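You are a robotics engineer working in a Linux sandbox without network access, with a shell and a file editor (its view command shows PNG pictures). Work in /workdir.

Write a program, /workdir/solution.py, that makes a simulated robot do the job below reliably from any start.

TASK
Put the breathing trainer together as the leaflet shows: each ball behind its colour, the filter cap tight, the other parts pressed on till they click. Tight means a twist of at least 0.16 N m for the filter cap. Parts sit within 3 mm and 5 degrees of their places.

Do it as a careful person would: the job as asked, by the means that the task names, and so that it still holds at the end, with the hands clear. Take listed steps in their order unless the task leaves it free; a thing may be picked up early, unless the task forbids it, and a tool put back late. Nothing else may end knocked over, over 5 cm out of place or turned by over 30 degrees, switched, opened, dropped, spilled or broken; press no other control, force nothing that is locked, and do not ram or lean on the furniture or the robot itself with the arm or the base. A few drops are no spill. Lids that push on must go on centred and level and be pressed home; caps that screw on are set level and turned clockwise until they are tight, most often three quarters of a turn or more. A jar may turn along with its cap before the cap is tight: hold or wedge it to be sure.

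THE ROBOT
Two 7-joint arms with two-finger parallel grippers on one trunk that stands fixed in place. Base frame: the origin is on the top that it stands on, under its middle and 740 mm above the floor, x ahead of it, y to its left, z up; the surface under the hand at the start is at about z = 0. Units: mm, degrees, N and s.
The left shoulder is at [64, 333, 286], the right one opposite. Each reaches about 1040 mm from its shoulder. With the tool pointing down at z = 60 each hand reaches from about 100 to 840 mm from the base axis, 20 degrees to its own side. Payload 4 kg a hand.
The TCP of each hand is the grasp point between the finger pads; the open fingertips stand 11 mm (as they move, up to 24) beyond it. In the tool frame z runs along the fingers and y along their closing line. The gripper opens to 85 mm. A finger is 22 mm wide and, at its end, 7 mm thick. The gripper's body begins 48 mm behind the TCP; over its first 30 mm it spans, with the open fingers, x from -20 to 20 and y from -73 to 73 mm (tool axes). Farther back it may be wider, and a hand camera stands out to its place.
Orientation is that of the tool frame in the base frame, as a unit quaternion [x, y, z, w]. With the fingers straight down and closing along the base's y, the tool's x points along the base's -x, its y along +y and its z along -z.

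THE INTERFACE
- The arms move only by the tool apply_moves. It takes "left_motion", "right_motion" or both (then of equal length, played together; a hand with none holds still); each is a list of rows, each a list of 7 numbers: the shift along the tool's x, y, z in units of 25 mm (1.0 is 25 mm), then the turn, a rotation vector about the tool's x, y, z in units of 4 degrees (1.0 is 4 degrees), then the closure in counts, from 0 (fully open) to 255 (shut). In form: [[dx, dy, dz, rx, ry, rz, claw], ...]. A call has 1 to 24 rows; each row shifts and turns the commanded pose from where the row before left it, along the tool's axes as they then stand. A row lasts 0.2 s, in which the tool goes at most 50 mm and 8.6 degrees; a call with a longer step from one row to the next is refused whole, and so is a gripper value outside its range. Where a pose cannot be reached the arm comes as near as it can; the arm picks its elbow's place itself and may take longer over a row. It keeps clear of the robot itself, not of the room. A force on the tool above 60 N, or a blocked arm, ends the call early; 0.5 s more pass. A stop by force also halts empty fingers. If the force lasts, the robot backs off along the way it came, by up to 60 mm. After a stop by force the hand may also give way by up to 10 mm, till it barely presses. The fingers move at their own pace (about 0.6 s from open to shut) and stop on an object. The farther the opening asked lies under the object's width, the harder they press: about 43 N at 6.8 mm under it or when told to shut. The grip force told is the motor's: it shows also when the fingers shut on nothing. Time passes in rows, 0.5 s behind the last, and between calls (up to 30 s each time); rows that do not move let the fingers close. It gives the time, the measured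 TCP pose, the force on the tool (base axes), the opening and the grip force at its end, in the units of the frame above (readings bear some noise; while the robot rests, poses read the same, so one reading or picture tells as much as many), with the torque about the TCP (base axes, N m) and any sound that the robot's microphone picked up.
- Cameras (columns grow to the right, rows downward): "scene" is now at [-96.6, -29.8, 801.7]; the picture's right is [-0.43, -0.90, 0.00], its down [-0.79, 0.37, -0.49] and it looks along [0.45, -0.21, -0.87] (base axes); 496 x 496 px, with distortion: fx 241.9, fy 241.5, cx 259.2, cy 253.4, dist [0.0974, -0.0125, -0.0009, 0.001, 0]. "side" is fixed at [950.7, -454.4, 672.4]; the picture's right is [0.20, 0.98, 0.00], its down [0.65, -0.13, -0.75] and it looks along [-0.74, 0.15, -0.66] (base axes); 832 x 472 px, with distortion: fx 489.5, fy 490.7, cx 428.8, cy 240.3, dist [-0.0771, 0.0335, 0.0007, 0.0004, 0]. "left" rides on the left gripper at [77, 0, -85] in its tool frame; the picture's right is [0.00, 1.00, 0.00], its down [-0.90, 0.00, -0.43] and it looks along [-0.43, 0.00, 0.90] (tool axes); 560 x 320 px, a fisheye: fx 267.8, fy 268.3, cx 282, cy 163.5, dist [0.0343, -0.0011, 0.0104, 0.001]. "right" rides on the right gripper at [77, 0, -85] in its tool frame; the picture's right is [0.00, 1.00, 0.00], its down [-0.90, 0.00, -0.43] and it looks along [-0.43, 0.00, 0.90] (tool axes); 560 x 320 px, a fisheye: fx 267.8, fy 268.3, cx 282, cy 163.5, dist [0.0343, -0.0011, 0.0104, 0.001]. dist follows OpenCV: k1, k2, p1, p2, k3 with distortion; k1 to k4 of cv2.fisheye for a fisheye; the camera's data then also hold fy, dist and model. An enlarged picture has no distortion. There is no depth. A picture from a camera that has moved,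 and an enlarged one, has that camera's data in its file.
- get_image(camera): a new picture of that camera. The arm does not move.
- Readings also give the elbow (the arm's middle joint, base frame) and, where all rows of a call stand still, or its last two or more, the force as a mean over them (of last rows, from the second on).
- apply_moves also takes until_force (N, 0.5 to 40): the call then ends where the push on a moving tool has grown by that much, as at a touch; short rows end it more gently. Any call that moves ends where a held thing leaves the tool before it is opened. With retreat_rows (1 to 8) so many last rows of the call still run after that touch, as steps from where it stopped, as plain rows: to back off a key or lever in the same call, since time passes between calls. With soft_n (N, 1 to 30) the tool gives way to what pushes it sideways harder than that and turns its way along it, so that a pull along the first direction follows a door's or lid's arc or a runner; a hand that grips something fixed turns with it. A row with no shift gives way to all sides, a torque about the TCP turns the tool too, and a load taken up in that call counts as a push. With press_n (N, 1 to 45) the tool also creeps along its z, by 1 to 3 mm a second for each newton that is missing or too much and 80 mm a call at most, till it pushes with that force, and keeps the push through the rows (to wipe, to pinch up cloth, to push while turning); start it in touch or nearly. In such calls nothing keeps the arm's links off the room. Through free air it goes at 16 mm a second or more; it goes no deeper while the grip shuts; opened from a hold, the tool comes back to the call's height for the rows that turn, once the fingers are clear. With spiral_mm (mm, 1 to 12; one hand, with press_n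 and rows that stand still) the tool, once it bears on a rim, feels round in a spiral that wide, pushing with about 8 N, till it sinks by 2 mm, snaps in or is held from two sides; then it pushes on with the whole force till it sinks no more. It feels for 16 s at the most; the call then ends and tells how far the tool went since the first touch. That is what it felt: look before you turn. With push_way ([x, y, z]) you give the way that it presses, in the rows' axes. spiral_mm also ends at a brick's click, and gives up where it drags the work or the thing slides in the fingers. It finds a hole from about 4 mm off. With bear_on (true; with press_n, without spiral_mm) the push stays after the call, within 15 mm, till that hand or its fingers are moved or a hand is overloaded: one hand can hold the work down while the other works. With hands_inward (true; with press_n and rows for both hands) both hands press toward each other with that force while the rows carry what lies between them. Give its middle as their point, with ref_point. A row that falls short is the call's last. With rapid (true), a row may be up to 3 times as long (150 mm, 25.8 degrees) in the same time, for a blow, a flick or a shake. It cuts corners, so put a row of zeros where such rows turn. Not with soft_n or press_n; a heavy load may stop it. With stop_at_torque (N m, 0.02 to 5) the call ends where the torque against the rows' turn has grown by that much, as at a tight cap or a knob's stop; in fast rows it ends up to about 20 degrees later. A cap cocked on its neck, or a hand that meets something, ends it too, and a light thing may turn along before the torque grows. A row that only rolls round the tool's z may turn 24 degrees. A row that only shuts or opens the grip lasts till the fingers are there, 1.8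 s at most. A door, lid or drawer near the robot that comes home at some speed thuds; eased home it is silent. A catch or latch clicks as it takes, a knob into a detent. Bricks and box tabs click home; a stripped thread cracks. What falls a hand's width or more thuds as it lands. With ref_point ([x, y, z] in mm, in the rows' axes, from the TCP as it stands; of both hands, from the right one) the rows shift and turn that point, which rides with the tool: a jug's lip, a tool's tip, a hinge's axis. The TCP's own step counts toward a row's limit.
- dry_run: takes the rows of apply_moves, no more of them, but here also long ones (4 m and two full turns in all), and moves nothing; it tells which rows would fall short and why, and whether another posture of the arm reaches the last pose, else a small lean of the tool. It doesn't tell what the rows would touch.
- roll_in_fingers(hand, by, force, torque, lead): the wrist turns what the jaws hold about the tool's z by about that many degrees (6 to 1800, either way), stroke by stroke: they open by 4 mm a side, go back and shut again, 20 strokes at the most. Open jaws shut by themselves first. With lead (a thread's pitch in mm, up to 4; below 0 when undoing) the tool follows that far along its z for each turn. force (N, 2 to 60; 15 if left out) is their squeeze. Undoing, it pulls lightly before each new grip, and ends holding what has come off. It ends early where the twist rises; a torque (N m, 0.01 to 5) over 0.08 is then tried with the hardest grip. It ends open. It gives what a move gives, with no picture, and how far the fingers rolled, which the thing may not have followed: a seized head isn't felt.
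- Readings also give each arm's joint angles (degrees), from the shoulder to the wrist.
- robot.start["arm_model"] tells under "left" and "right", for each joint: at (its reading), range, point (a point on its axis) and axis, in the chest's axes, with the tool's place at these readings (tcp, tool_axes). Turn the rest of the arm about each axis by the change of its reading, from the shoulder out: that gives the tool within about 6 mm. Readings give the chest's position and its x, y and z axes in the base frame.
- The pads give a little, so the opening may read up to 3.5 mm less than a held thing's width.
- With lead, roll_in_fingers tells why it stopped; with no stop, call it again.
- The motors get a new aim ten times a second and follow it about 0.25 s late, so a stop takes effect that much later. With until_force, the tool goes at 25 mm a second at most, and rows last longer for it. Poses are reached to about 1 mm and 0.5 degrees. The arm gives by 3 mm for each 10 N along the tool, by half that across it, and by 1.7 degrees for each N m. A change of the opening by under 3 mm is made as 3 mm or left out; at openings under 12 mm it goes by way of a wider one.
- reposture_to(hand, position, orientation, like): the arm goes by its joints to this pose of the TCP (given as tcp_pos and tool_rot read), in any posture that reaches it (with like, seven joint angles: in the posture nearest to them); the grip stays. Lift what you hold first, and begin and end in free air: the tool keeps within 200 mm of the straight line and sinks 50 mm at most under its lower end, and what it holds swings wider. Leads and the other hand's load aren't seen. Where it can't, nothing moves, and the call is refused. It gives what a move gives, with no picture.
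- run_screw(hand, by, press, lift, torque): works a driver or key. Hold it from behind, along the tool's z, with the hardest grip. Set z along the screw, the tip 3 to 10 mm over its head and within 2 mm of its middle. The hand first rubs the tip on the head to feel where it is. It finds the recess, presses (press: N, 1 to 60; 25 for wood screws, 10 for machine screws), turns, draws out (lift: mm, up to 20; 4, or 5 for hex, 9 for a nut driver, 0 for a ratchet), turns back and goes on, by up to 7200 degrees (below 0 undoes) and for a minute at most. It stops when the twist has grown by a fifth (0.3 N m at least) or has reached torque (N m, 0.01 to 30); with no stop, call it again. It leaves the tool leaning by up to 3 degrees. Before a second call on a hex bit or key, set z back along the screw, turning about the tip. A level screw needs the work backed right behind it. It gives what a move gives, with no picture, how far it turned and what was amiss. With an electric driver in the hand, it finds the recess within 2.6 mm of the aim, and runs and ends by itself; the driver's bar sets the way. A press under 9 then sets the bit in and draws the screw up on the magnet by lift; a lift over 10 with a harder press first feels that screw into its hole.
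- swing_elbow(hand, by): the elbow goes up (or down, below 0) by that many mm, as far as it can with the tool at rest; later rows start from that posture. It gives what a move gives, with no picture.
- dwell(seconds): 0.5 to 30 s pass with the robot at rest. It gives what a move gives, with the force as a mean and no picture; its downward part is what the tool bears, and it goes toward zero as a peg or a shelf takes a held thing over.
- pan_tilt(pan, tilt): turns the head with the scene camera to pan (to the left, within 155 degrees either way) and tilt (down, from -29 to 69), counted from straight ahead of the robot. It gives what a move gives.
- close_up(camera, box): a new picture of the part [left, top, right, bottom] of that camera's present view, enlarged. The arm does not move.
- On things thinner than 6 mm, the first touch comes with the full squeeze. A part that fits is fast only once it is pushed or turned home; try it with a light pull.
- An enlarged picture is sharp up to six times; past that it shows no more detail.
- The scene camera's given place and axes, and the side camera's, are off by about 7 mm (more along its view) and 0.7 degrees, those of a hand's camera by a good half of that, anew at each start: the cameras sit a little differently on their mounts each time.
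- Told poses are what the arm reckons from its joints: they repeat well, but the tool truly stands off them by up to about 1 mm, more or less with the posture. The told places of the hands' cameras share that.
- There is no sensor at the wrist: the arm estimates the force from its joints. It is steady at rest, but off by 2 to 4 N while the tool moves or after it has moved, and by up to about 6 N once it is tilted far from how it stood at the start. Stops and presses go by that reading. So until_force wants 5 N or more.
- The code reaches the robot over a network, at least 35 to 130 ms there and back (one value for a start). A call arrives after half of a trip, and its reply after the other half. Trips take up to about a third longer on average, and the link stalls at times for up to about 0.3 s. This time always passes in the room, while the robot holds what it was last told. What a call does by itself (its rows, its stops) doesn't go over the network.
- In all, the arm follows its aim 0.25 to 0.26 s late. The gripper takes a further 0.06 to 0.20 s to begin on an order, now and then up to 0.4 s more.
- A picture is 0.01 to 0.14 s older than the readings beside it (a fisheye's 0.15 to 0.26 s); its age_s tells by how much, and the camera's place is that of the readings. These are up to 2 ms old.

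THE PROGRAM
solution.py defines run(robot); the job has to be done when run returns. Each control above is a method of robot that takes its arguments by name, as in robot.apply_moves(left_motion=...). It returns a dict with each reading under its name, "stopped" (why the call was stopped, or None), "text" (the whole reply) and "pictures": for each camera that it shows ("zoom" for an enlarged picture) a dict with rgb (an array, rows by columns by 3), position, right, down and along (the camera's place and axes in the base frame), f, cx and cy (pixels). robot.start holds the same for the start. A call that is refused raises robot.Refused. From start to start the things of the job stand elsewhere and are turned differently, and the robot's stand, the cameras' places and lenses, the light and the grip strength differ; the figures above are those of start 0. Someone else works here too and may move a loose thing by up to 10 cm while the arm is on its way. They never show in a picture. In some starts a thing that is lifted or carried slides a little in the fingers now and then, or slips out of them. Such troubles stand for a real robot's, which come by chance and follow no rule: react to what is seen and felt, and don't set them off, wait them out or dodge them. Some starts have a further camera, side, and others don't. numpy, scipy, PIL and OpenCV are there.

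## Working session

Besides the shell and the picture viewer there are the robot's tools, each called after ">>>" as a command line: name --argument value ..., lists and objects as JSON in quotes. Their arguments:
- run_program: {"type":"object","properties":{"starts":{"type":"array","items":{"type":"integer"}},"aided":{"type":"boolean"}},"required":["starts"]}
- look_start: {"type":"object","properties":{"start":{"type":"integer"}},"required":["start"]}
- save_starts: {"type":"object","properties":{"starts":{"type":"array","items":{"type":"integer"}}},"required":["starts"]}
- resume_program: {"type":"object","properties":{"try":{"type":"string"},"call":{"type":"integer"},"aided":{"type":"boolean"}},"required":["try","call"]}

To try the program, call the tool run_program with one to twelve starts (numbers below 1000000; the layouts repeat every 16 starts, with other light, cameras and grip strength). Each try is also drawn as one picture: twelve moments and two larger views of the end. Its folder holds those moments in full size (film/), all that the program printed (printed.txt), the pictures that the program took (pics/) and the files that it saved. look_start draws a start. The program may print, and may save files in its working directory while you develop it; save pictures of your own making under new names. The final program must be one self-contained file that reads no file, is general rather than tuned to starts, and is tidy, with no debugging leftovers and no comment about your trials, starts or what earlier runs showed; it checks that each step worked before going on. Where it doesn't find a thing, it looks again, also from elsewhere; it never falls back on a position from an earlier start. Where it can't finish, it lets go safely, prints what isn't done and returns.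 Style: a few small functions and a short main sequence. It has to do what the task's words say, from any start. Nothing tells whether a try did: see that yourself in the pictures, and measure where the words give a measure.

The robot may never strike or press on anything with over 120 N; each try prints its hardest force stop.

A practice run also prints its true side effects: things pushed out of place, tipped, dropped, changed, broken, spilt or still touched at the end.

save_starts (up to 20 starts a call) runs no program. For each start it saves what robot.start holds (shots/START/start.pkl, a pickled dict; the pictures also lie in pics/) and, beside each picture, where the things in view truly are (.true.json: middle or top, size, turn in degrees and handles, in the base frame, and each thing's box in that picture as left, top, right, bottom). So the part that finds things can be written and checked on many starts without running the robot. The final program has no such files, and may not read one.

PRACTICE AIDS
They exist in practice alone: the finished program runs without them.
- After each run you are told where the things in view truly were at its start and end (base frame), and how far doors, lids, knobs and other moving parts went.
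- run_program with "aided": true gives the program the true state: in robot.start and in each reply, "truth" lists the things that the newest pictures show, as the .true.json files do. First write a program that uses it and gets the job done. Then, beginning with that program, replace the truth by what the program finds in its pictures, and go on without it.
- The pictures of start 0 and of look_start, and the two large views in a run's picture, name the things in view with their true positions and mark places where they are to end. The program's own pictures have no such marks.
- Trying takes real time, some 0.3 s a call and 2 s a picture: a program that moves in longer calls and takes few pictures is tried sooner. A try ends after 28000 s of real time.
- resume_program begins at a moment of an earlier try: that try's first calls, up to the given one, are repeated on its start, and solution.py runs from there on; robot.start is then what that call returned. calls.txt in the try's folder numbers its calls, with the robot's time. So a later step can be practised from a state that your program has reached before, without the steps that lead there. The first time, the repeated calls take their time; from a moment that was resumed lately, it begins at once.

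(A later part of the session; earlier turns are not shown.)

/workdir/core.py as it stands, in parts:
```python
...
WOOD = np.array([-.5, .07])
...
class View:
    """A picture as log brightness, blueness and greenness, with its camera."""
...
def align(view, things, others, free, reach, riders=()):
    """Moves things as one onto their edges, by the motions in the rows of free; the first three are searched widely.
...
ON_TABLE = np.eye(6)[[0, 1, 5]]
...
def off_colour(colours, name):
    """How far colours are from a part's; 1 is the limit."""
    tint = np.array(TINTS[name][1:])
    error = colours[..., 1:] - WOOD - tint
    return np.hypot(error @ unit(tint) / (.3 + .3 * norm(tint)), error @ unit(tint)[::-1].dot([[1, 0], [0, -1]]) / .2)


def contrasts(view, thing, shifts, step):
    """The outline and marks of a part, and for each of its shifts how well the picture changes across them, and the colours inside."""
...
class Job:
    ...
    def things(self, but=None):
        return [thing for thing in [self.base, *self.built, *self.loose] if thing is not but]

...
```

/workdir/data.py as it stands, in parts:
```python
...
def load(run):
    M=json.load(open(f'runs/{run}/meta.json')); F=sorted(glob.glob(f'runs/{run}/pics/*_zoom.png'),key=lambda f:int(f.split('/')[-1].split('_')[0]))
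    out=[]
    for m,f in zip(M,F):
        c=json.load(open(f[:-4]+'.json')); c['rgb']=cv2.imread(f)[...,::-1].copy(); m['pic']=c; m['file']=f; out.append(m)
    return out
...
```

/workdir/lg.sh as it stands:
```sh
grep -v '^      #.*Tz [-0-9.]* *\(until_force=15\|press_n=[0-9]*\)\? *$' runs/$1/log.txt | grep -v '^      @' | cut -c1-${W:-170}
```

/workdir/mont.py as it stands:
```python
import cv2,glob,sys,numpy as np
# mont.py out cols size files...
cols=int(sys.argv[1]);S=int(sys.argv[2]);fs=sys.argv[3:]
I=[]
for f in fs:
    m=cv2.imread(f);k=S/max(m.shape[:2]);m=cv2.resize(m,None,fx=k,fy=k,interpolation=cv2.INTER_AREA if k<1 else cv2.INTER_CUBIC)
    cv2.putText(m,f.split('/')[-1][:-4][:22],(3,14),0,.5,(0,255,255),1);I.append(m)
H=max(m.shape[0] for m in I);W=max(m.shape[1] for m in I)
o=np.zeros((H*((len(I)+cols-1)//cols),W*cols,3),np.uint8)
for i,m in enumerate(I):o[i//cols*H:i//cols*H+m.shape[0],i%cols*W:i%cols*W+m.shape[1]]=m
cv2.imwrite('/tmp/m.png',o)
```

```bash
cd /workdir && cat job.py
```

```text
# ---------------------------------------------------------------- the job

# The part's width, the fingertips' height over its foot, how far it slides on,
# how far a light push may leave it proud, and the opening for pressing on its top.
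Grip = namedtuple('Grip', 'width tips entry proud top', defaults=(0, 0, 0))
GRIPS = {
    'filter': Grip(22, 13, 10, 5.5), 'filter cap': Grip(39, 9, 22, 4), 'tube': Grip(32, 75, 10, 7, 23), 'pipe': Grip(19, 75, 10, 7),
    'bridge': Grip(38, 10, 8, 5), 'connector': Grip(23, 22, 12, 9), 'mouthpiece': Grip(18, 24, 10, 8.5), 'dust cap': Grip(24, 3, 12, 7),
    **{ball: Grip(25, 5, 0, 3) for ball in TUBE_X}}
STEPS = [  # the leaflet's order, with the place on the base where each part's foot is brought
    ('filter', (58, -28, 24)), ('filter cap', (58, -28, 26)),
    *[('tube', (x, 26, 20)) for x in TUBE_X.values()], *[(ball, (x, 26, 122)) for ball, x in TUBE_X.items()],
    ('pipe', (62, 26, 20)), ('bridge', (0, 26, 117)),
    ('connector', (58, -28, 52)), ('mouthpiece', (58, -28, 92)), ('dust cap', (58, -28, 114))]
THREAD_TURN, THREAD_DEPTH = 1080, 6


class Stuck(Exception):
    pass


def grasp_point(foot, R, name):
    width, tips = GRIPS[name][:2]
    return foot + UP * (tips + 11 * np.abs(R[..., 2, 0]) - 8 * R[..., 2, 2])[..., None] - R[..., 2] * (tip_length(width) - 8)


class Job:
    def __init__(self, robot):
        self.robot, self.hand, self.mount = robot, None, np.zeros(6)
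        self.base, self.built, self.loose, self.taken_at = None, [], [], None

    def things(self, but=None):
        return [thing for thing in [self.base, *self.built, *self.loose] if thing is not but]

    # Looking

    def look_round(self):
        """Finds the base and the leaflet with the head, and gives the job to the nearer hand."""
        camera = self.robot.start['pictures']['scene']
        box = [int(c + side * .6 * camera['f']) for side in (-1, 1) for c in (camera['cx'], camera['cy'])]
        for pan in (None, -25, 25, 0, -55, 55):
            if pan is not None:
                self.robot.pan_tilt(pan=pan, tilt=52)
            view = View(self.robot.close_up(camera='scene', box=box)['pictures']['zoom'])
            self.base = self.base or spot(view, 'base', np.array([300, 0, 0]), 700)
            leaflet = self.base and spot(view, 'leaflet', self.base.p, 450)
            if leaflet:
                self.loose.append(leaflet)
                break
        if not self.base:
            raise Stuck('I cannot see the base')
        sides = ['left', 'right'][::1 if self.base.p[1] > 0 else -1]
        self.hand = Hand(self.robot, sides[0])
        idle = Hand(self.robot, sides[1])
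        idle.park()
        self.loose.append(Thing('idle hand', idle.p))

    def look(self, at, size):
        """An enlarged picture from the hand's camera, size mm wide at that point."""
        hand = self.hand
        hand.still()
        camera = self.robot.start['pictures'][hand.side]
        ray, limit = CAMERA_AXES @ ((at - hand.p) @ hand.R - CAMERA), np.array(camera['rgb'].shape[1::-1])
        middle = [camera['cx'], camera['cy']] + camera['f'] * np.arctan2(norm(ray[:2]), ray[2]) * unit(ray[:2])
        box = middle.clip(20, limit - 20) + np.array([[-1], [1]]) * camera['f'] * np.arctan(size / 2 / norm(ray))
        reply = self.robot.close_up(camera=hand.side, box=box.clip(0, limit).astype(int).ravel().tolist())
        return View(reply['pictures']['zoom'], hand.R, self.mount)

    def view_of(self, at, distance, size, side, lean, floor):
        """Takes the camera to that distance from a point, about side degrees round from straight beyond it, and looks."""
        hand = self.hand
        headings, leans = np.meshgrid(np.arange(0, 360, 15.), np.arange(-46, 30, 5.))
        R = tool_axes(headings, leans)
        ray = R @ [-.27, 0, .963]
        p = at - ray * distance - R @ CAMERA
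        sight = at - ray[..., None, :] * np.linspace(40, distance, 10)[:, None]
        cost = hand.cost(p, R, 85, self.things()) + (floor - p[..., 2]).clip(0) + (60 - robot_gap(sight).min(-1)).clip(0) / 10
        cost += (wrap(headings - bearing(at - hand.shoulder) - side) / 40) ** 2 + ((leans - lean) / 8) ** 2
        best = np.unravel_index(cost.argmin(), cost.shape)
        self.travel(p[best], R[best], max(floor, 190))
        return self.look(at, size)

    def travel(self, p, R, floor=190):
        """Takes the hand to a pose, with its load clear of the tall parts, and tells whether it got there."""
        hand = self.hand
        floor = max(floor, 165 + norm(hand.load[0])) if hand.load else floor
        if hand.travel(p, R, floor, self.things()):
            return True
        hand.untwist()
        return hand.travel(p, R, floor, self.things())

    def calibrate(self):
        for _ in range(3):
            views = []
            for distance, side, lean in ((420, -90, -15), (240, -100, 0), (240, 0, 0), (240, 100, 0), (420, 90, -15)):
                view = self.view_of(self.base.p + UP * 20, distance, 230, side, lean, 135)
                seen = spot(view, 'base', self.base.p, 40)
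                if seen:
                    views.append(view)
                    self.base = seen
                else:
                    self.find_base()
            if len(views) > 3:
                mount, misfit = calibrate(views, self.base)
                if misfit < 2.5:
                    self.mount = mount
                    return
        raise Stuck('I cannot get a steady view of the base')

    def sweep(self, near=None):
        """Views of the table: round a point first, then all round the shoulder, from two sides in turn."""
        shoulder = self.hand.shoulder * [1, 1, 0]
        inward = -np.sign(shoulder[1])
        spots = [(shoulder + r * flat(inward * angle), side * inward) for r, angle, side in (
            (220, 110, -30), (250, 60, 30), (240, 0, 0), (230, -55, 0), (420, -38, 90), (470, -8, -90), (380, 75, 90), (420, 30, -110))]
        spots += [(at + 40 * flat(100. * i), side + (70 if side <= 0 else -150)) for i, (at, side) in enumerate(spots)]
        if near is not None:
            spots = [(near, 0), (near, 90)] + sorted(spots, key=lambda s: norm(s[0] - near))
        for at, side in spots:
            yield self.view_of(at * [1, 1, 0] + UP * 30, 460, 400, side, 10, 290)

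    def search(self, names, near=None):
        names = sorted(names, key=list(TINTS).index)
        for view in self.sweep(near):
            for name in list(names):
                part = spot(view, name, view.eye, 600, self.things())
                if part:
                    self.loose.append(part)
                    names.remove(name)
            if not names:
                return
        raise Stuck('I cannot find the ' + ' and the '.join(names))

    def find_base(self):
        for view in self.sweep(self.base.p):
            seen = spot(view, 'base', view.eye, 600, self.loose)
            if seen:
                displace([self.base, *self.built], np.r_[seen.p - self.base.p, UP * wrap(seen.yaw() - self.base.yaw())], self.base.p)
                return
        raise Stuck('I cannot find the base')

    def follow_base(self, view, in_front):
        """Brings the base's place up to date and tells how far it moved; if it is not in the view, looks for it."""
        was, shown = self.base.p, [self.base] + [part for part in self.built if part.name not in TUBE_X]
        hidden = [part for part in self.built if part.name in TUBE_X]
        align(view, shown, in_front, np.vstack([ON_TABLE * 5, np.eye(6)[2] * .3]), 8, hidden)
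        if showing(view, self.base, self.built + in_front) > .4:
            return norm(self.base.p - was)
        self.find_base()
        return np.inf

    def survey(self):
        self.search([name for name, _ in STEPS])
        balls = np.array([part.p for part in self.loose if part.name in TUBE_X])
        self.loose.append(Thing('rest', balls.mean(0) * [1, 1, 0], bearing(balls[0] - balls[1])))

    # Handling

    def plan(self, part, seat, retry):
        """The tool's axes for taking a part and for setting it on, with one lean for both so that it stays upright.
        Each retry favours another side."""
        hand, width, things = self.hand, GRIPS[part.name].width, self.things(but=part)
        leans, keyed = np.arange(-35, 36, 5.)[:, None], part.name == 'bridge'
        headings = part.yaw() + np.arange(0, 360, 180 if keyed else 10)
        axes = [tool_axes(headings + by, leans) for by in (0, self.base.yaw() - part.yaw())]
        take, put = (hand.cost(grasp_point(foot, R, part.name), R, width + 14, things)
                     for foot, R in zip((part.p, self.base.at(seat)), axes))
        take = take + min(retry, 1) * 4 * flat(headings + 137 * retry)[:, 0]
        cost = take[:, :, None] + put[:, None] + ((leans / 10) ** 2 * (1 + (leans < 0)))[..., None] + keyed * 1e6 * (1 - np.eye(len(headings)))
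        lean, i, j = np.unravel_index(cost.argmin(), cost.shape)
        return axes[0][lean, i], axes[1][lean, j]

    def resight(self, part):
        """Looks at a part below the hand, brings its place up to date and tells how far it was off."""
        was, others, long = part.p, self.things(but=part), part.name == 'bridge'
        view = self.look(part.p + UP * part.shapes[0][3] / 2, 200 if long else 130)
        share = align(view, [part], others + [self.hand], ON_TABLE[:2 + long] * 5, 8)
        if share * showing(view, part, others + [self.hand]) > .11:
            return norm(part.p - was)
        self.loose.remove(part)
        self.loose += filter(None, [spot(view, part.name, was, 110, others)])
        return np.inf

    def pick(self, name, seat):
        """Takes a part once it stands still, and returns it with the tool's axes for setting it on."""
        hand, width, last = self.hand, GRIPS[name].width, self.base.p
        for attempt in range(12):
            if not self.nearest(name, last):
                self.search([name], last)
            part = self.nearest(name, last)
            last, (R, R_seat) = part.p, self.plan(part, seat, attempt // 2)
            hand.claw = int(255 - 3 * (width + 16))
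            if not self.travel(grasp_point(part.p, R, name) + UP * 70, R) or self.resight(part) > 4:
                continue
            hand.move(grasp_point(part.p, R, name) + UP * 35, R)
            if hand.move(grasp_point(part.p, R, name), R, until_force=15) and self.resight(part) < 3:
                hand.grip(width - 8)
                if -4 < hand.width - width < 2:
                    self.loose.remove(part)
                    self.taken_at = hand.p, hand.R
                    part.p = part.p - hand.R[:, 1] * dot(part.p - hand.p, hand.R[:, 1])
                    hand.load = (part.p - hand.p) @ hand.R, hand.R.T @ part.R
                    return part, R_seat
                hand.grip(width + 16)
            hand.move(hand.p + UP * 70)
        raise Stuck('I cannot get hold of the ' + name)

    def nearest(self, name, to):
        return min([part for part in self.loose if part.name == name], key=lambda part: norm(part.p - to), default=None)

    def holding(self, part):
        """Whether the part is still in the fingers; if so it is placed where they carry it."""
        hand = self.hand
        part.p, part.R = hand.p + hand.R @ hand.load[0], hand.R @ hand.load[1]
        return hand.width > GRIPS[part.name].width - 5

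    def regauge(self, view, part, doubt):
        """Corrects the held part's place; it counts as having slid only if that suits the picture better by doubt."""
        hand, slid = self.hand, copy(part)
        free = np.vstack([np.eye(6)[:3] * 3, np.r_[0, 0, 0, hand.R[:, 1] * 2]])
        if align(view, [slid], [hand], free, 8) > align(view, [part], [hand], free / 5, 2) + doubt:
            part.p, part.R = slid.p, slid.R
        hand.load = (part.p - hand.p) @ hand.R, hand.R.T @ part.R

    def aim(self, part, seat, R, doubt):
        """Brings the held part over its seat, looks at both, and returns the pose that seats it; None if it fell."""
        hand, over = self.hand, UP * (GRIPS[part.name].entry + 30)
        for _ in range(8):
            p, R = self.seating(part, seat, R)
            near = norm((p - hand.p)[:2]) < 10 and norm(R - hand.R).max() < .2
            there = hand.move(p + over, R) if near else self.travel(p + over, R)
            view = self.look(self.base.at(seat) / 2 + self.base.p / 2 + UP * 10, 320)
            if not self.holding(part):
                return None
            was = part.p
            self.regauge(view, part, doubt)
            if self.follow_base(view, [hand, part]) < 3 and norm(part.p - was) < 3 and there:
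                return self.seating(part, seat, R)
        raise Stuck('I cannot line up the ' + part.name)

    def seating(self, part, seat, R):
        """The tool's pose near the axes R at which the held part sits upright in its seat."""
        offset, axes = self.hand.load
        tilt = np.degrees(np.cross(R @ axes[:, 2], UP))
        R = turn(tilt * (norm(tilt) > 2.5 and part.name not in TUBE_X)) @ R
        if part.name == 'bridge':
            R = turn(UP * wrap(self.base.yaw() - bearing(R @ axes[:, 0]))) @ R
        return self.base.at(seat) - R @ offset, R

    def set_on(self, part, seat, R):
        """Slides the held part onto its seat with a light push and returns the hand's height when home; None if it fell."""
        hand, grip = self.hand, GRIPS[part.name]
        for attempt in range(5):
            pose = self.aim(part, seat, R, .05 if attempt > 1 else .25)
            if not pose:
                return None
            p, R = pose
            hand.move(p + UP * (grip.entry + 3 * (grip.entry > 0)), R, step=20)
            if grip.entry:
                feel = dict(spiral_mm=3 + attempt, **hand.pushing(16)) if attempt else hand.pushing(12)
                hand.still(8 + grip.entry // 2, **feel)
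            if not self.holding(part):
                return None
            if -8 < hand.p[2] - p[2] < grip.proud:
                return p[2]
        raise Stuck(f'the {part.name} does not go on')

    def release(self):
        hand = self.hand
        hand.load = None
        hand.grip(hand.width + 13)
        hand.move(hand.p + UP * 45)

    def press(self, home, forces, clicks):
        """Pushes harder and harder, until the part clicks or the hand sinks past its home height."""
        hand = self.hand
        for force in forces:
            if hand.clicks > clicks or hand.p[2] < home - 3:
                break
            hand.still(4, **hand.pushing(force))

    def press_top(self, part, clicks):
        """Presses a part home with the fingertips on its top."""
        hand, opening = self.hand, GRIPS[part.name].top
        headings, leans = np.meshgrid(part.yaw() + np.arange(0, 360, 10.), np.arange(0, 31, 3.))
        R = tool_axes(headings, leans)
        top = part.p + UP * max(shape[3] for shape in part.shapes)
        p = top - R[..., 2] * tip_length(opening) - R[..., 0] * leans[..., None].clip(0, 9) + UP * 6
        best = np.unravel_index((hand.cost(p, R, opening, self.things(but=part)) + (leans / 2) ** 2).argmin(), leans.shape)
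        hand.grip(opening)
        if not self.travel(p[best], R[best]):
            return
        hand.still(6, **hand.pushing(15))
        self.press(top[2] + tip_length(opening) - 8, (30, 40, 45, 45), clicks)
        if hand.clicks <= clicks:
            hand.move(hand.p - UP * 3, step=1)
        hand.move(hand.p + UP * 45)

    def stroke(self, foot):
        """The longest clockwise turn of the hand round the filter cap that takes little lean."""
        hand, best = self.hand, (np.inf, None)
        things = [thing for thing in self.things() if thing.name not in ('filter', 'filter cap')]
        for lean in np.arange(0, 33, 4.):
            R = tool_axes(bearing(foot - hand.shoulder) + np.arange(160, -161, -8.), lean)
            free = hand.cost(grasp_point(foot, R, 'filter cap'), R, 54, things) < 12
            run = max((run[free[run]] for run in np.split(np.arange(len(R)), np.flatnonzero(~free))), key=len)
            if len(run) > 3:
                best = min(best, (THREAD_TURN / 8 / (len(run) - 1) + (lean / 10) ** 2, R[run]), key=lambda b: b[0])
        if best[1] is None:
            raise Stuck('there is no room to turn the filter cap')
        return best[1]

    def tighten(self, cap, seat):
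        """Turns the cap on, stroke by stroke, pressing the base to the table, until the twist stops it twice."""
        hand, turned, R = self.hand, 0, self.stroke(cap.p)
        foot = lambda: self.base.at(seat - UP * THREAD_DEPTH * min(turned / THREAD_TURN, 1))
        while turned < THREAD_TURN + 400:
            yaw = self.base.yaw()
            hand.grip(53)
            if not self.travel(grasp_point(foot(), R[0], cap.name) + UP * 40, R[0], 90):
                break
            cap.p = foot()
            if self.follow_base(self.look(self.base.p + UP * 20, 230), [hand]) > 4:
                R = self.stroke(foot())
                continue
            turned += wrap(self.base.yaw() - yaw)
            hand.move(grasp_point(foot(), R[0], cap.name), R[0], step=20)
            hand.grip(31)
            hand.still(3, **hand.pushing(20))
            done, stops = 0, []
            while done < len(R) * 8 - 16 and len(stops) < 8:
                rest = R[int(done / 8 + 1.5):]
                P = grasp_point(foot(), rest, cap.name)
                hand.move(np.c_[P[:, :2], hand.p[2] + 0 * P[:, 2]], rest, **hand.pushing(20), stop_at_torque=.3 if turned < THREAD_TURN + 100 else .2)
                done = (bearing(R[0, :, 1]) - bearing(hand.R[:, 1]) + 20) % 360 - 20
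                if not hand.stopped:
                    break
                stops.append(done)
                if len(stops) > 1 and stops[-1] - stops[-2] < 25 and turned + done > THREAD_TURN - 80:
                    cap.p = self.base.at(seat - UP * THREAD_DEPTH)
                    return
            if done < 10:
                break
            turned += done
        raise Stuck('the filter cap does not get tight')

    def ball_inside(self, ball):
        """Looks straight down the ball's tube."""
        ball.p = ball.p * [1, 1, 0] + UP * 30
        view = self.view_of(ball.p, 290, 100, 0, -16, 190)
        return np.percentile(off_colour(view.sample(ball.p + UP * 15 + 8 * flat(np.arange(0, 360, 10))), ball.name), 10) < 1.3

    def fit(self, name, seat):
        """Does one step of the leaflet."""
        hand, seat = self.hand, np.array(seat, float)
        for _ in range(4):
            part, R = self.pick(name, seat)
            clicks = hand.clicks
            home = self.set_on(part, seat, R)
            if home is not None:
                part = Thing(name, self.base.at(seat), self.base.yaw())
                self.built.append(part)
                if self.fasten(part, seat, home, clicks):
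                    return
                self.built.remove(part)
            hand.load = None
            self.search([name], hand.p)
        raise Stuck(f'the {name} keeps falling')

    def fasten(self, part, seat, home, clicks):
        """Makes fast a part that the hand holds on its seat, lets it go and tells whether it stayed there."""
        hand = self.hand
        if part.name in TUBE_X:
            self.release()
            return self.ball_inside(part)
        if part.name == 'filter':
            self.press(home + 4, (16, 22, 28), clicks)
        elif part.name == 'filter cap':
            self.release()
            self.tighten(part, seat)
        else:
            self.press(home, (18, 26, 35, 45), clicks)
        self.release()
        for _ in range(3):
            if part.name.startswith('filter') or hand.clicks > clicks:
                return True
            self.press_top(part, clicks)
        raise Stuck(f'the {part.name} does not click')

    def finish(self):
        """Puts back whatever is still held, lets go and takes the hand clear."""
        hand = self.hand
        if hand.load:
            p, R = self.taken_at
            if self.travel(p + UP * 30, R):
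                hand.move(p - UP * 8, R, until_force=6)
        hand.grip(hand.width + 13)
        hand.move(hand.p + UP * max(0, 280 - hand.p[2]))


def run(robot):
    job, left = Job(robot), list(STEPS)
    try:
        job.look_round()
        job.calibrate()
        job.survey()
        while left:
            job.fit(*left[0])
            left.pop(0)
    except (Stuck, robot.Refused) as why:
        print(f'Stopped: {why}. Not done: ' + ', '.join(name for name, _ in left))
    if job.hand:
        job.finish()
```

```bash
cd /workdir && sh lg.sh 017_start36 | head -50; echo; sh lg.sh 017_start31 | head -50; cat pk.py; ls runs/017_start36/pics | head -30
```

```text
    #1 cand base 0.90 [242.9 305.2   0. ] -158 err[12.9  3.2  0. ] tilt0
    #1 cand leaflet 0.59 [425.1 116.7   0. ] -128 err[ -46.9   53.7 -133. ] tilt0
    #7 cand base 0.47 [230.3 304.4   0. ] -158 err[ 0.3  2.4 -0. ] tilt0
    #15 cand base 0.77 [227.9 306.2   0. ] -158 err[-2.1  4.2 -0. ] tilt0
  FIND_BASE
    #23 cand base 0.80 [227.5 306.3   0. ] -159 err[-2.5  4.3 -0. ] tilt0
  FIND_BASE
    #31 cand base 0.76 [227.4 306.    0. ] -158 err[-2.6  4.  -0. ] tilt0
  FIND_BASE
    #35 cand base 0.74 [228.4 302.3   0. ] -158 err[-1.6  0.3  0. ] tilt0
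    #40 cand base 0.56 [230.5 304.2   0. ] -158 err[0.5 2.2 0. ] tilt0
    #48 cand base 0.80 [227.8 306.1   0. ] -158 err[-2.2  4.1  0. ] tilt0
  FIND_BASE
    #56 cand base 0.80 [227.8 305.9   0. ] -158 err[-2.2  3.9 -0. ] tilt0
  FIND_BASE
    #64 cand base 0.78 [227.9 306.    0. ] -159 err[-2.1  4.  -0. ] tilt0
  FIND_BASE
    #68 cand base 0.71 [227.9 302.5   0. ] -158 err[-2.1  0.5  0. ] tilt0
    #73 cand base 0.47 [230.1 304.2   0. ] -158 err[ 0.1  2.2 -0. ] tilt0
    #81 cand base 0.80 [227.8 306.    0. ] -158 err[-2.2  4.  -0. ] tilt0
  FIND_BASE
    #89 cand base 0.79 [228.2 306.2   0. ] -159 err[-1.8  4.2  0. ] tilt0
  FIND_BASE
    #97 cand base 0.81 [227.8 306.2   0. ] -159 err[-2.2  4.2 -0. ] tilt0
  FIND_BASE
    #101 cand base 0.73 [228.  302.4   0. ] -158 err[-2.   0.4 -0. ] tilt0
END clicks 0 cpu 100.484577991

    #1 cand base 0.91 [ 309.6 -291.2    0. ] -18 err[ 0.6  1.8 -0. ] tilt0
    #1 cand leaflet 0.79 [ 467.7 -214.1    0. ] -58 err[ -65.3  -47.1 -133. ] tilt0
    #6 cand base 0.96 [ 310.5 -293.     0. ] -18 err[1.5 0.  0. ] tilt0
    #14 cand base 0.93 [ 311.9 -292.6    0. ] -18 err[2.9 0.4 0. ] tilt0
  FIND_BASE
    #18 cand base 0.34 [ 314.3 -292.6    0. ] -18 err[5.3 0.4 0. ] tilt0
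    #22 cand base 0.93 [ 311.7 -292.6    0. ] -18 err[2.7 0.4 0. ] tilt0
  FIND_BASE
    #26 cand base 0.42 [ 312.1 -289.6    0. ] -18 err[3.1 3.4 0. ] tilt0
    #30 cand base 0.93 [ 311.8 -292.7    0. ] -18 err[ 2.8  0.3 -0. ] tilt0
  FIND_BASE
    #34 cand base 0.95 [ 311.  -292.1    0. ] -18 err[2.  0.9 0. ] tilt0
    #39 cand base 0.95 [ 310.2 -293.2    0. ] -18 err[ 1.2 -0.2  0. ] tilt0
    #47 cand base 0.94 [ 312.2 -292.5    0. ] -18 err[3.2 0.5 0. ] tilt0
  FIND_BASE
    #51 cand base 0.35 [ 314.4 -292.9    0. ] -18 err[ 5.4  0.1 -0. ] tilt0
    #55 cand base 0.93 [ 312.  -292.8    0. ] -18 err[3.  0.2 0. ] tilt0
  FIND_BASE
    #59 cand base 0.42 [ 312.3 -289.8    0. ] -18 err[3.3 3.2 0. ] tilt0
    #63 cand base 0.93 [ 311.9 -292.7    0. ] -18 err[2.9 0.3 0. ] tilt0
  FIND_BASE
    #67 cand base 0.96 [ 310.5 -292.1    0. ] -18 err[ 1.5  0.9 -0. ] tilt0
    #72 cand base 0.96 [ 310.9 -293.5    0. ] -18 err[ 1.9 -0.5  0. ] tilt0
    #80 cand base 0.94 [ 311.9 -292.4    0. ] -18 err[2.9 0.6 0. ] tilt0
  FIND_BASE
    #84 cand base 0.37 [ 314.2 -292.9    0. ] -18 err[ 5.2  0.1 -0. ] tilt0
    #88 cand base 0.93 [ 312.1 -292.6    0. ] -18 err[ 3.1  0.4 -0. ] tilt0
  FIND_BASE
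    #92 cand base 0.46 [ 312.2 -291.8    0. ] -18 err[ 3.2  1.2 -0. ] tilt0
    #96 cand base 0.94 [ 311.1 -292.8    0. ] -18 err[ 2.1  0.2 -0. ] tilt0
END clicks 0 cpu 89.423775894
# pk.py cols size run:n,n ...
import data,sys,os
fs=[]
for a in sys.argv[3:]:
    run,ns=a.split(':'); D=data.load(run)
    for n in ns.split(','):
        fs.append(min((m for m in D if m['n']>=int(n)),key=lambda m:m['n'])['file'])
os.system(f'python mont.py {sys.argv[1]} {sys.argv[2]} '+' '.join(fs))
000_left.json
000_left.png
000_right.json
000_right.png
000_scene.json
000_scene.png
000_side.json
000_side.png
001_zoom.json
001_zoom.png
010_zoom.json
010_zoom.png
015_zoom.json
015_zoom.png
020_zoom.json
020_zoom.png
025_zoom.json
025_zoom.png
030_zoom.json
030_zoom.png
035_zoom.json
035_zoom.png
040_zoom.json
040_zoom.png
045_zoom.json
045_zoom.png
051_zoom.json
051_zoom.png
056_zoom.json
056_zoom.png
```

```bash
cd /workdir && python pk.py 4 400 017_start36:7,11,19,23 017_start31:6,10,18,26; cat data.py ov.py; nproc
```

```text
import json,glob,numpy as np,cv2,pickle
def load(run):
    M=json.load(open(f'runs/{run}/meta.json')); F=sorted(glob.glob(f'runs/{run}/pics/*_zoom.png'),key=lambda f:int(f.split('/')[-1].split('_')[0]))
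    out=[]
    for m,f in zip(M,F):
        c=json.load(open(f[:-4]+'.json')); c['rgb']=cv2.imread(f)[...,::-1].copy(); m['pic']=c; m['file']=f; out.append(m)
    return out
RUNS=['012_start%d'%i for i in (1,3,4,6,10,13)]
NAME={'trainer base':'base','top bridge':'bridge','air filter':'filter','clear tube':'tube','air pipe':'pipe','ribbed connector':'connector'}
from geom import *
def things(T):
    out=[]
    for t in T:
        n=NAME.get(t['name'],t['name'])
        if n not in SHAPES: continue
        z=t['foot_top_z'][0]
        if 'ball' in n and z<15: z=9.4
        if n=='bridge' and z>50: z=t['foot_top_z'][1]-22
        out.append(Thing(n,np.array([*t['centre'][:2],z])-(n=='leaflet')*97*flat(t['yaw']+90),t['yaw']))
    return out
def draw(im,view,P,col=(0,255,255)):
    for u in view.project(P): cv2.circle(im,tuple(np.round(u*8).astype(int)),6,col,-1,cv2.LINE_AA,3)
def sheet(ims,cols,size=None,name='/tmp/m.png'):
    if size: ims=[cv2.resize(i,(size,size),interpolation=cv2.INTER_AREA) for i in ims]
    ims=ims+[ims[0]*0]*(-len(ims)%cols)
    cv2.imwrite(name,np.vstack([np.hstack(ims[i:i+cols]) for i in range(0,len(ims),cols)]))
# ov.py run n... : pictures with truth edges drawn
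import data,sys,cv2
from core import *
run=sys.argv[1]; D=data.load(run); ims=[]
for n in sys.argv[2:]:
    m=min((m for m in D if m['n']>=int(n)),key=lambda m:m['n'])
    v=View(m['pic'],np.array(m['R']),np.array(m['mount'])); im=cv2.imread(m['file']); ims.append(im.copy())
    for t in data.things(m['truth']):
        if t.name!='leaflet': data.draw(im,v,v.edges([t],step=3)[0])
    ims.append(im); print(im.shape)
data.sheet([cv2.resize(i,(700,700)) for i in ims],2)
2
```

View /tmp/m.png

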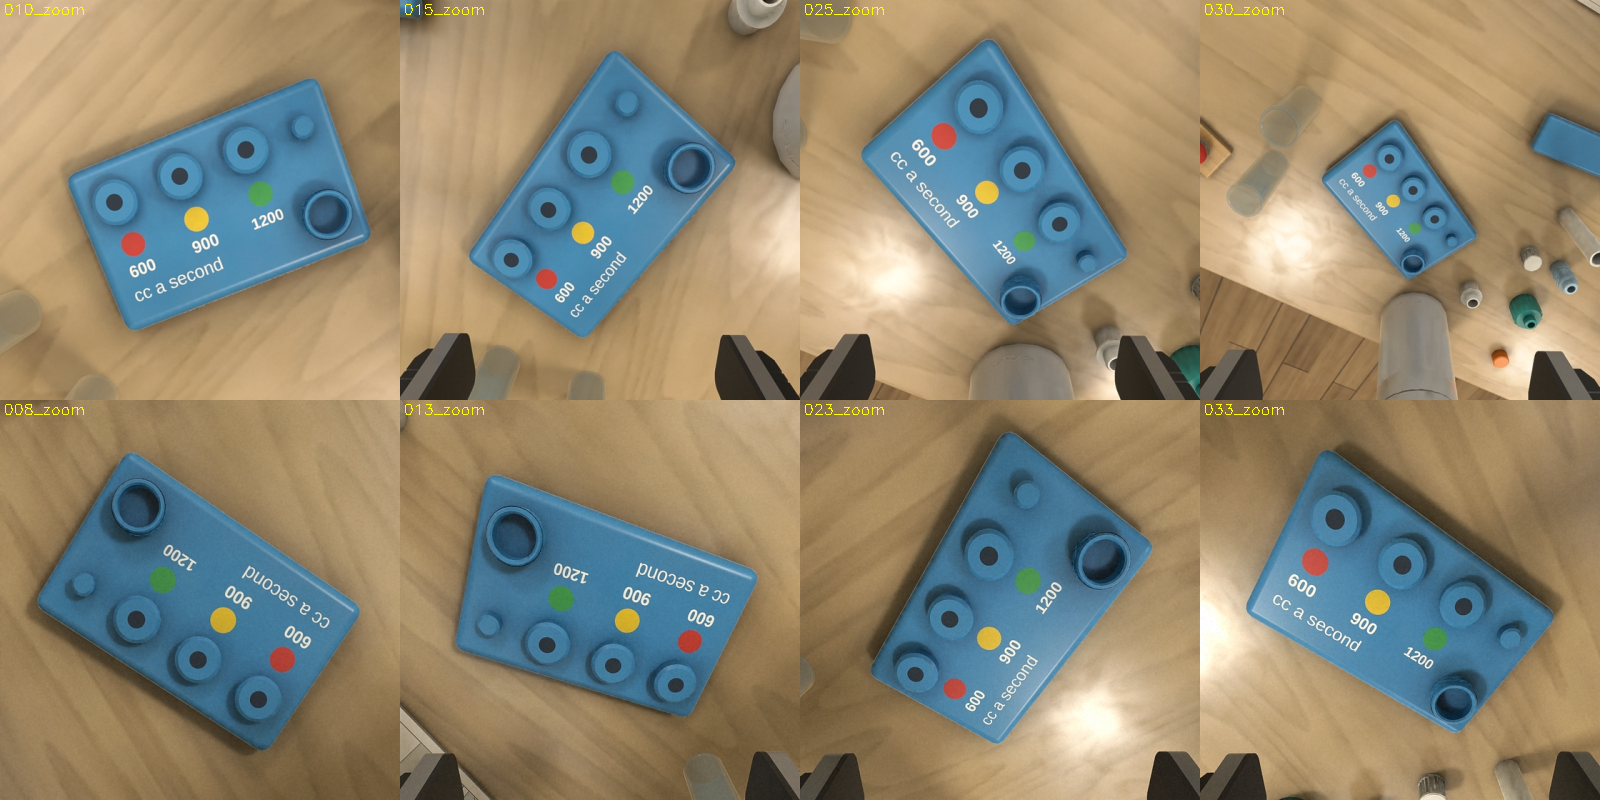

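```bash
cd /workdir && cat > /tmp/t7.py <<'E'
import sys; sys.path.insert(0,'/workdir')
import data,glob
from core import *
np.set_printoptions(precision=2,suppress=True,linewidth=200)
for run in sorted(glob.glob('runs/017*')):
    run=run.split('/')[1]; D=data.load(run); out=[]
    for m in D[1:7]:
        if not m['p']: continue
        v=View(m['pic'],np.array(m['R']),np.array(m['mount']))
        b=[t for t in data.things(m['truth']) if t.name=='base'][0]
        align(v,[b],[],ON_TABLE*5,8)
        P,N,marks,hits,inside=contrasts(v,b,np.zeros((1,3)),5)
        c=np.median(inside[:,~marks],1)
        out.append(f"{c[0,1:]-WOOD} oc{off_colour(c,'base')[0]:.2f}")
    print(run,*out)
E
python /tmp/t7.py
```

```text
017_start19 [1.38 0.1 ] oc0.64 [1.38 0.1 ] oc0.64 [1.37 0.1 ] oc0.62 [1.36 0.09] oc0.60 [1.38 0.1 ] oc0.64 [0.08 0.02] oc1.54
017_start21 [1.19 0.08] oc0.32 [1.2  0.09] oc0.34 [1.17 0.08] oc0.29 [1.18 0.08] oc0.31 [1.18 0.08] oc0.31 [-0.04 -0.  ] oc1.74
017_start24 [1.28 0.08] oc0.46 [1.28 0.08] oc0.46 [1.26 0.07] oc0.43 [1.23 0.07] oc0.39 [1.28 0.08] oc0.46 [0. 0.] oc1.66
017_start25 [1.18 0.08] oc0.31 [1.19 0.09] oc0.33 [1.18 0.09] oc0.32 [1.21 0.09] oc0.37 [1.19 0.09] oc0.32 [-0.    0.04] oc1.68
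017_start26 [1.19 0.07] oc0.31 [1.21 0.07] oc0.35 [1.18 0.06] oc0.30 [1.19 0.06] oc0.31 [1.17 0.06] oc0.29 [ 0.01 -0.  ] oc1.65
017_start27 [1.18 0.08] oc0.31 [1.1  0.06] oc0.18 [0.9  0.02] oc0.24 [0.87 0.01] oc0.31 [1.19 0.08] oc0.32 [-0.04  0.  ] oc1.73
017_start28 [1.25 0.11] oc0.45 [1.26 0.11] oc0.46 [1.23 0.1 ] oc0.41 [1.25 0.1 ] oc0.44 [1.25 0.11] oc0.45 [0.02 0.03] oc1.64
017_start29 [1.13 0.09] oc0.26 [1.18 0.09] oc0.31 [1.12 0.08] oc0.22 [1.14 0.09] oc0.25 [1.14 0.09] oc0.26 [0.03 0.03] oc1.62
017_start30 [1.15 0.07] oc0.25 [1.16 0.08] oc0.27 [1.13 0.07] oc0.22 [1.14 0.08] oc0.24 [1.15 0.08] oc0.25 [-0.1   0.01] oc1.84
017_start31 [1.19 0.07] oc0.33 [1.21 0.07] oc0.34 [1.16 0.07] oc0.26 [1.18 0.06] oc0.30 [1.16 0.07] oc0.28 [1.18 0.07] oc0.30
017_start36 [0.75 0.01] oc0.46 [ 0.07 -0.  ] oc1.55 [ 0.73 -0.01] oc0.52 [ 0.21 -0.01] oc1.33 [ 0.75 -0.  ] oc0.49 [ 0.17 -0.01] oc1.39
017_start39 [1.23 0.09] oc0.39 [1.25 0.1 ] oc0.43 [1.25 0.09] oc0.42 [1.23 0.08] oc0.38 [1.22 0.09] oc0.38 [-0.01  0.02] oc1.68
```

```bash
cd /workdir && python ov.py 017_start31 10 18 && cp /tmp/m.png /tmp/m1.png && python ov.py 017_start36 11 19
```

```text
(560, 560, 3)
(560, 560, 3)
(560, 560, 3)
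(560, 560, 3)
```

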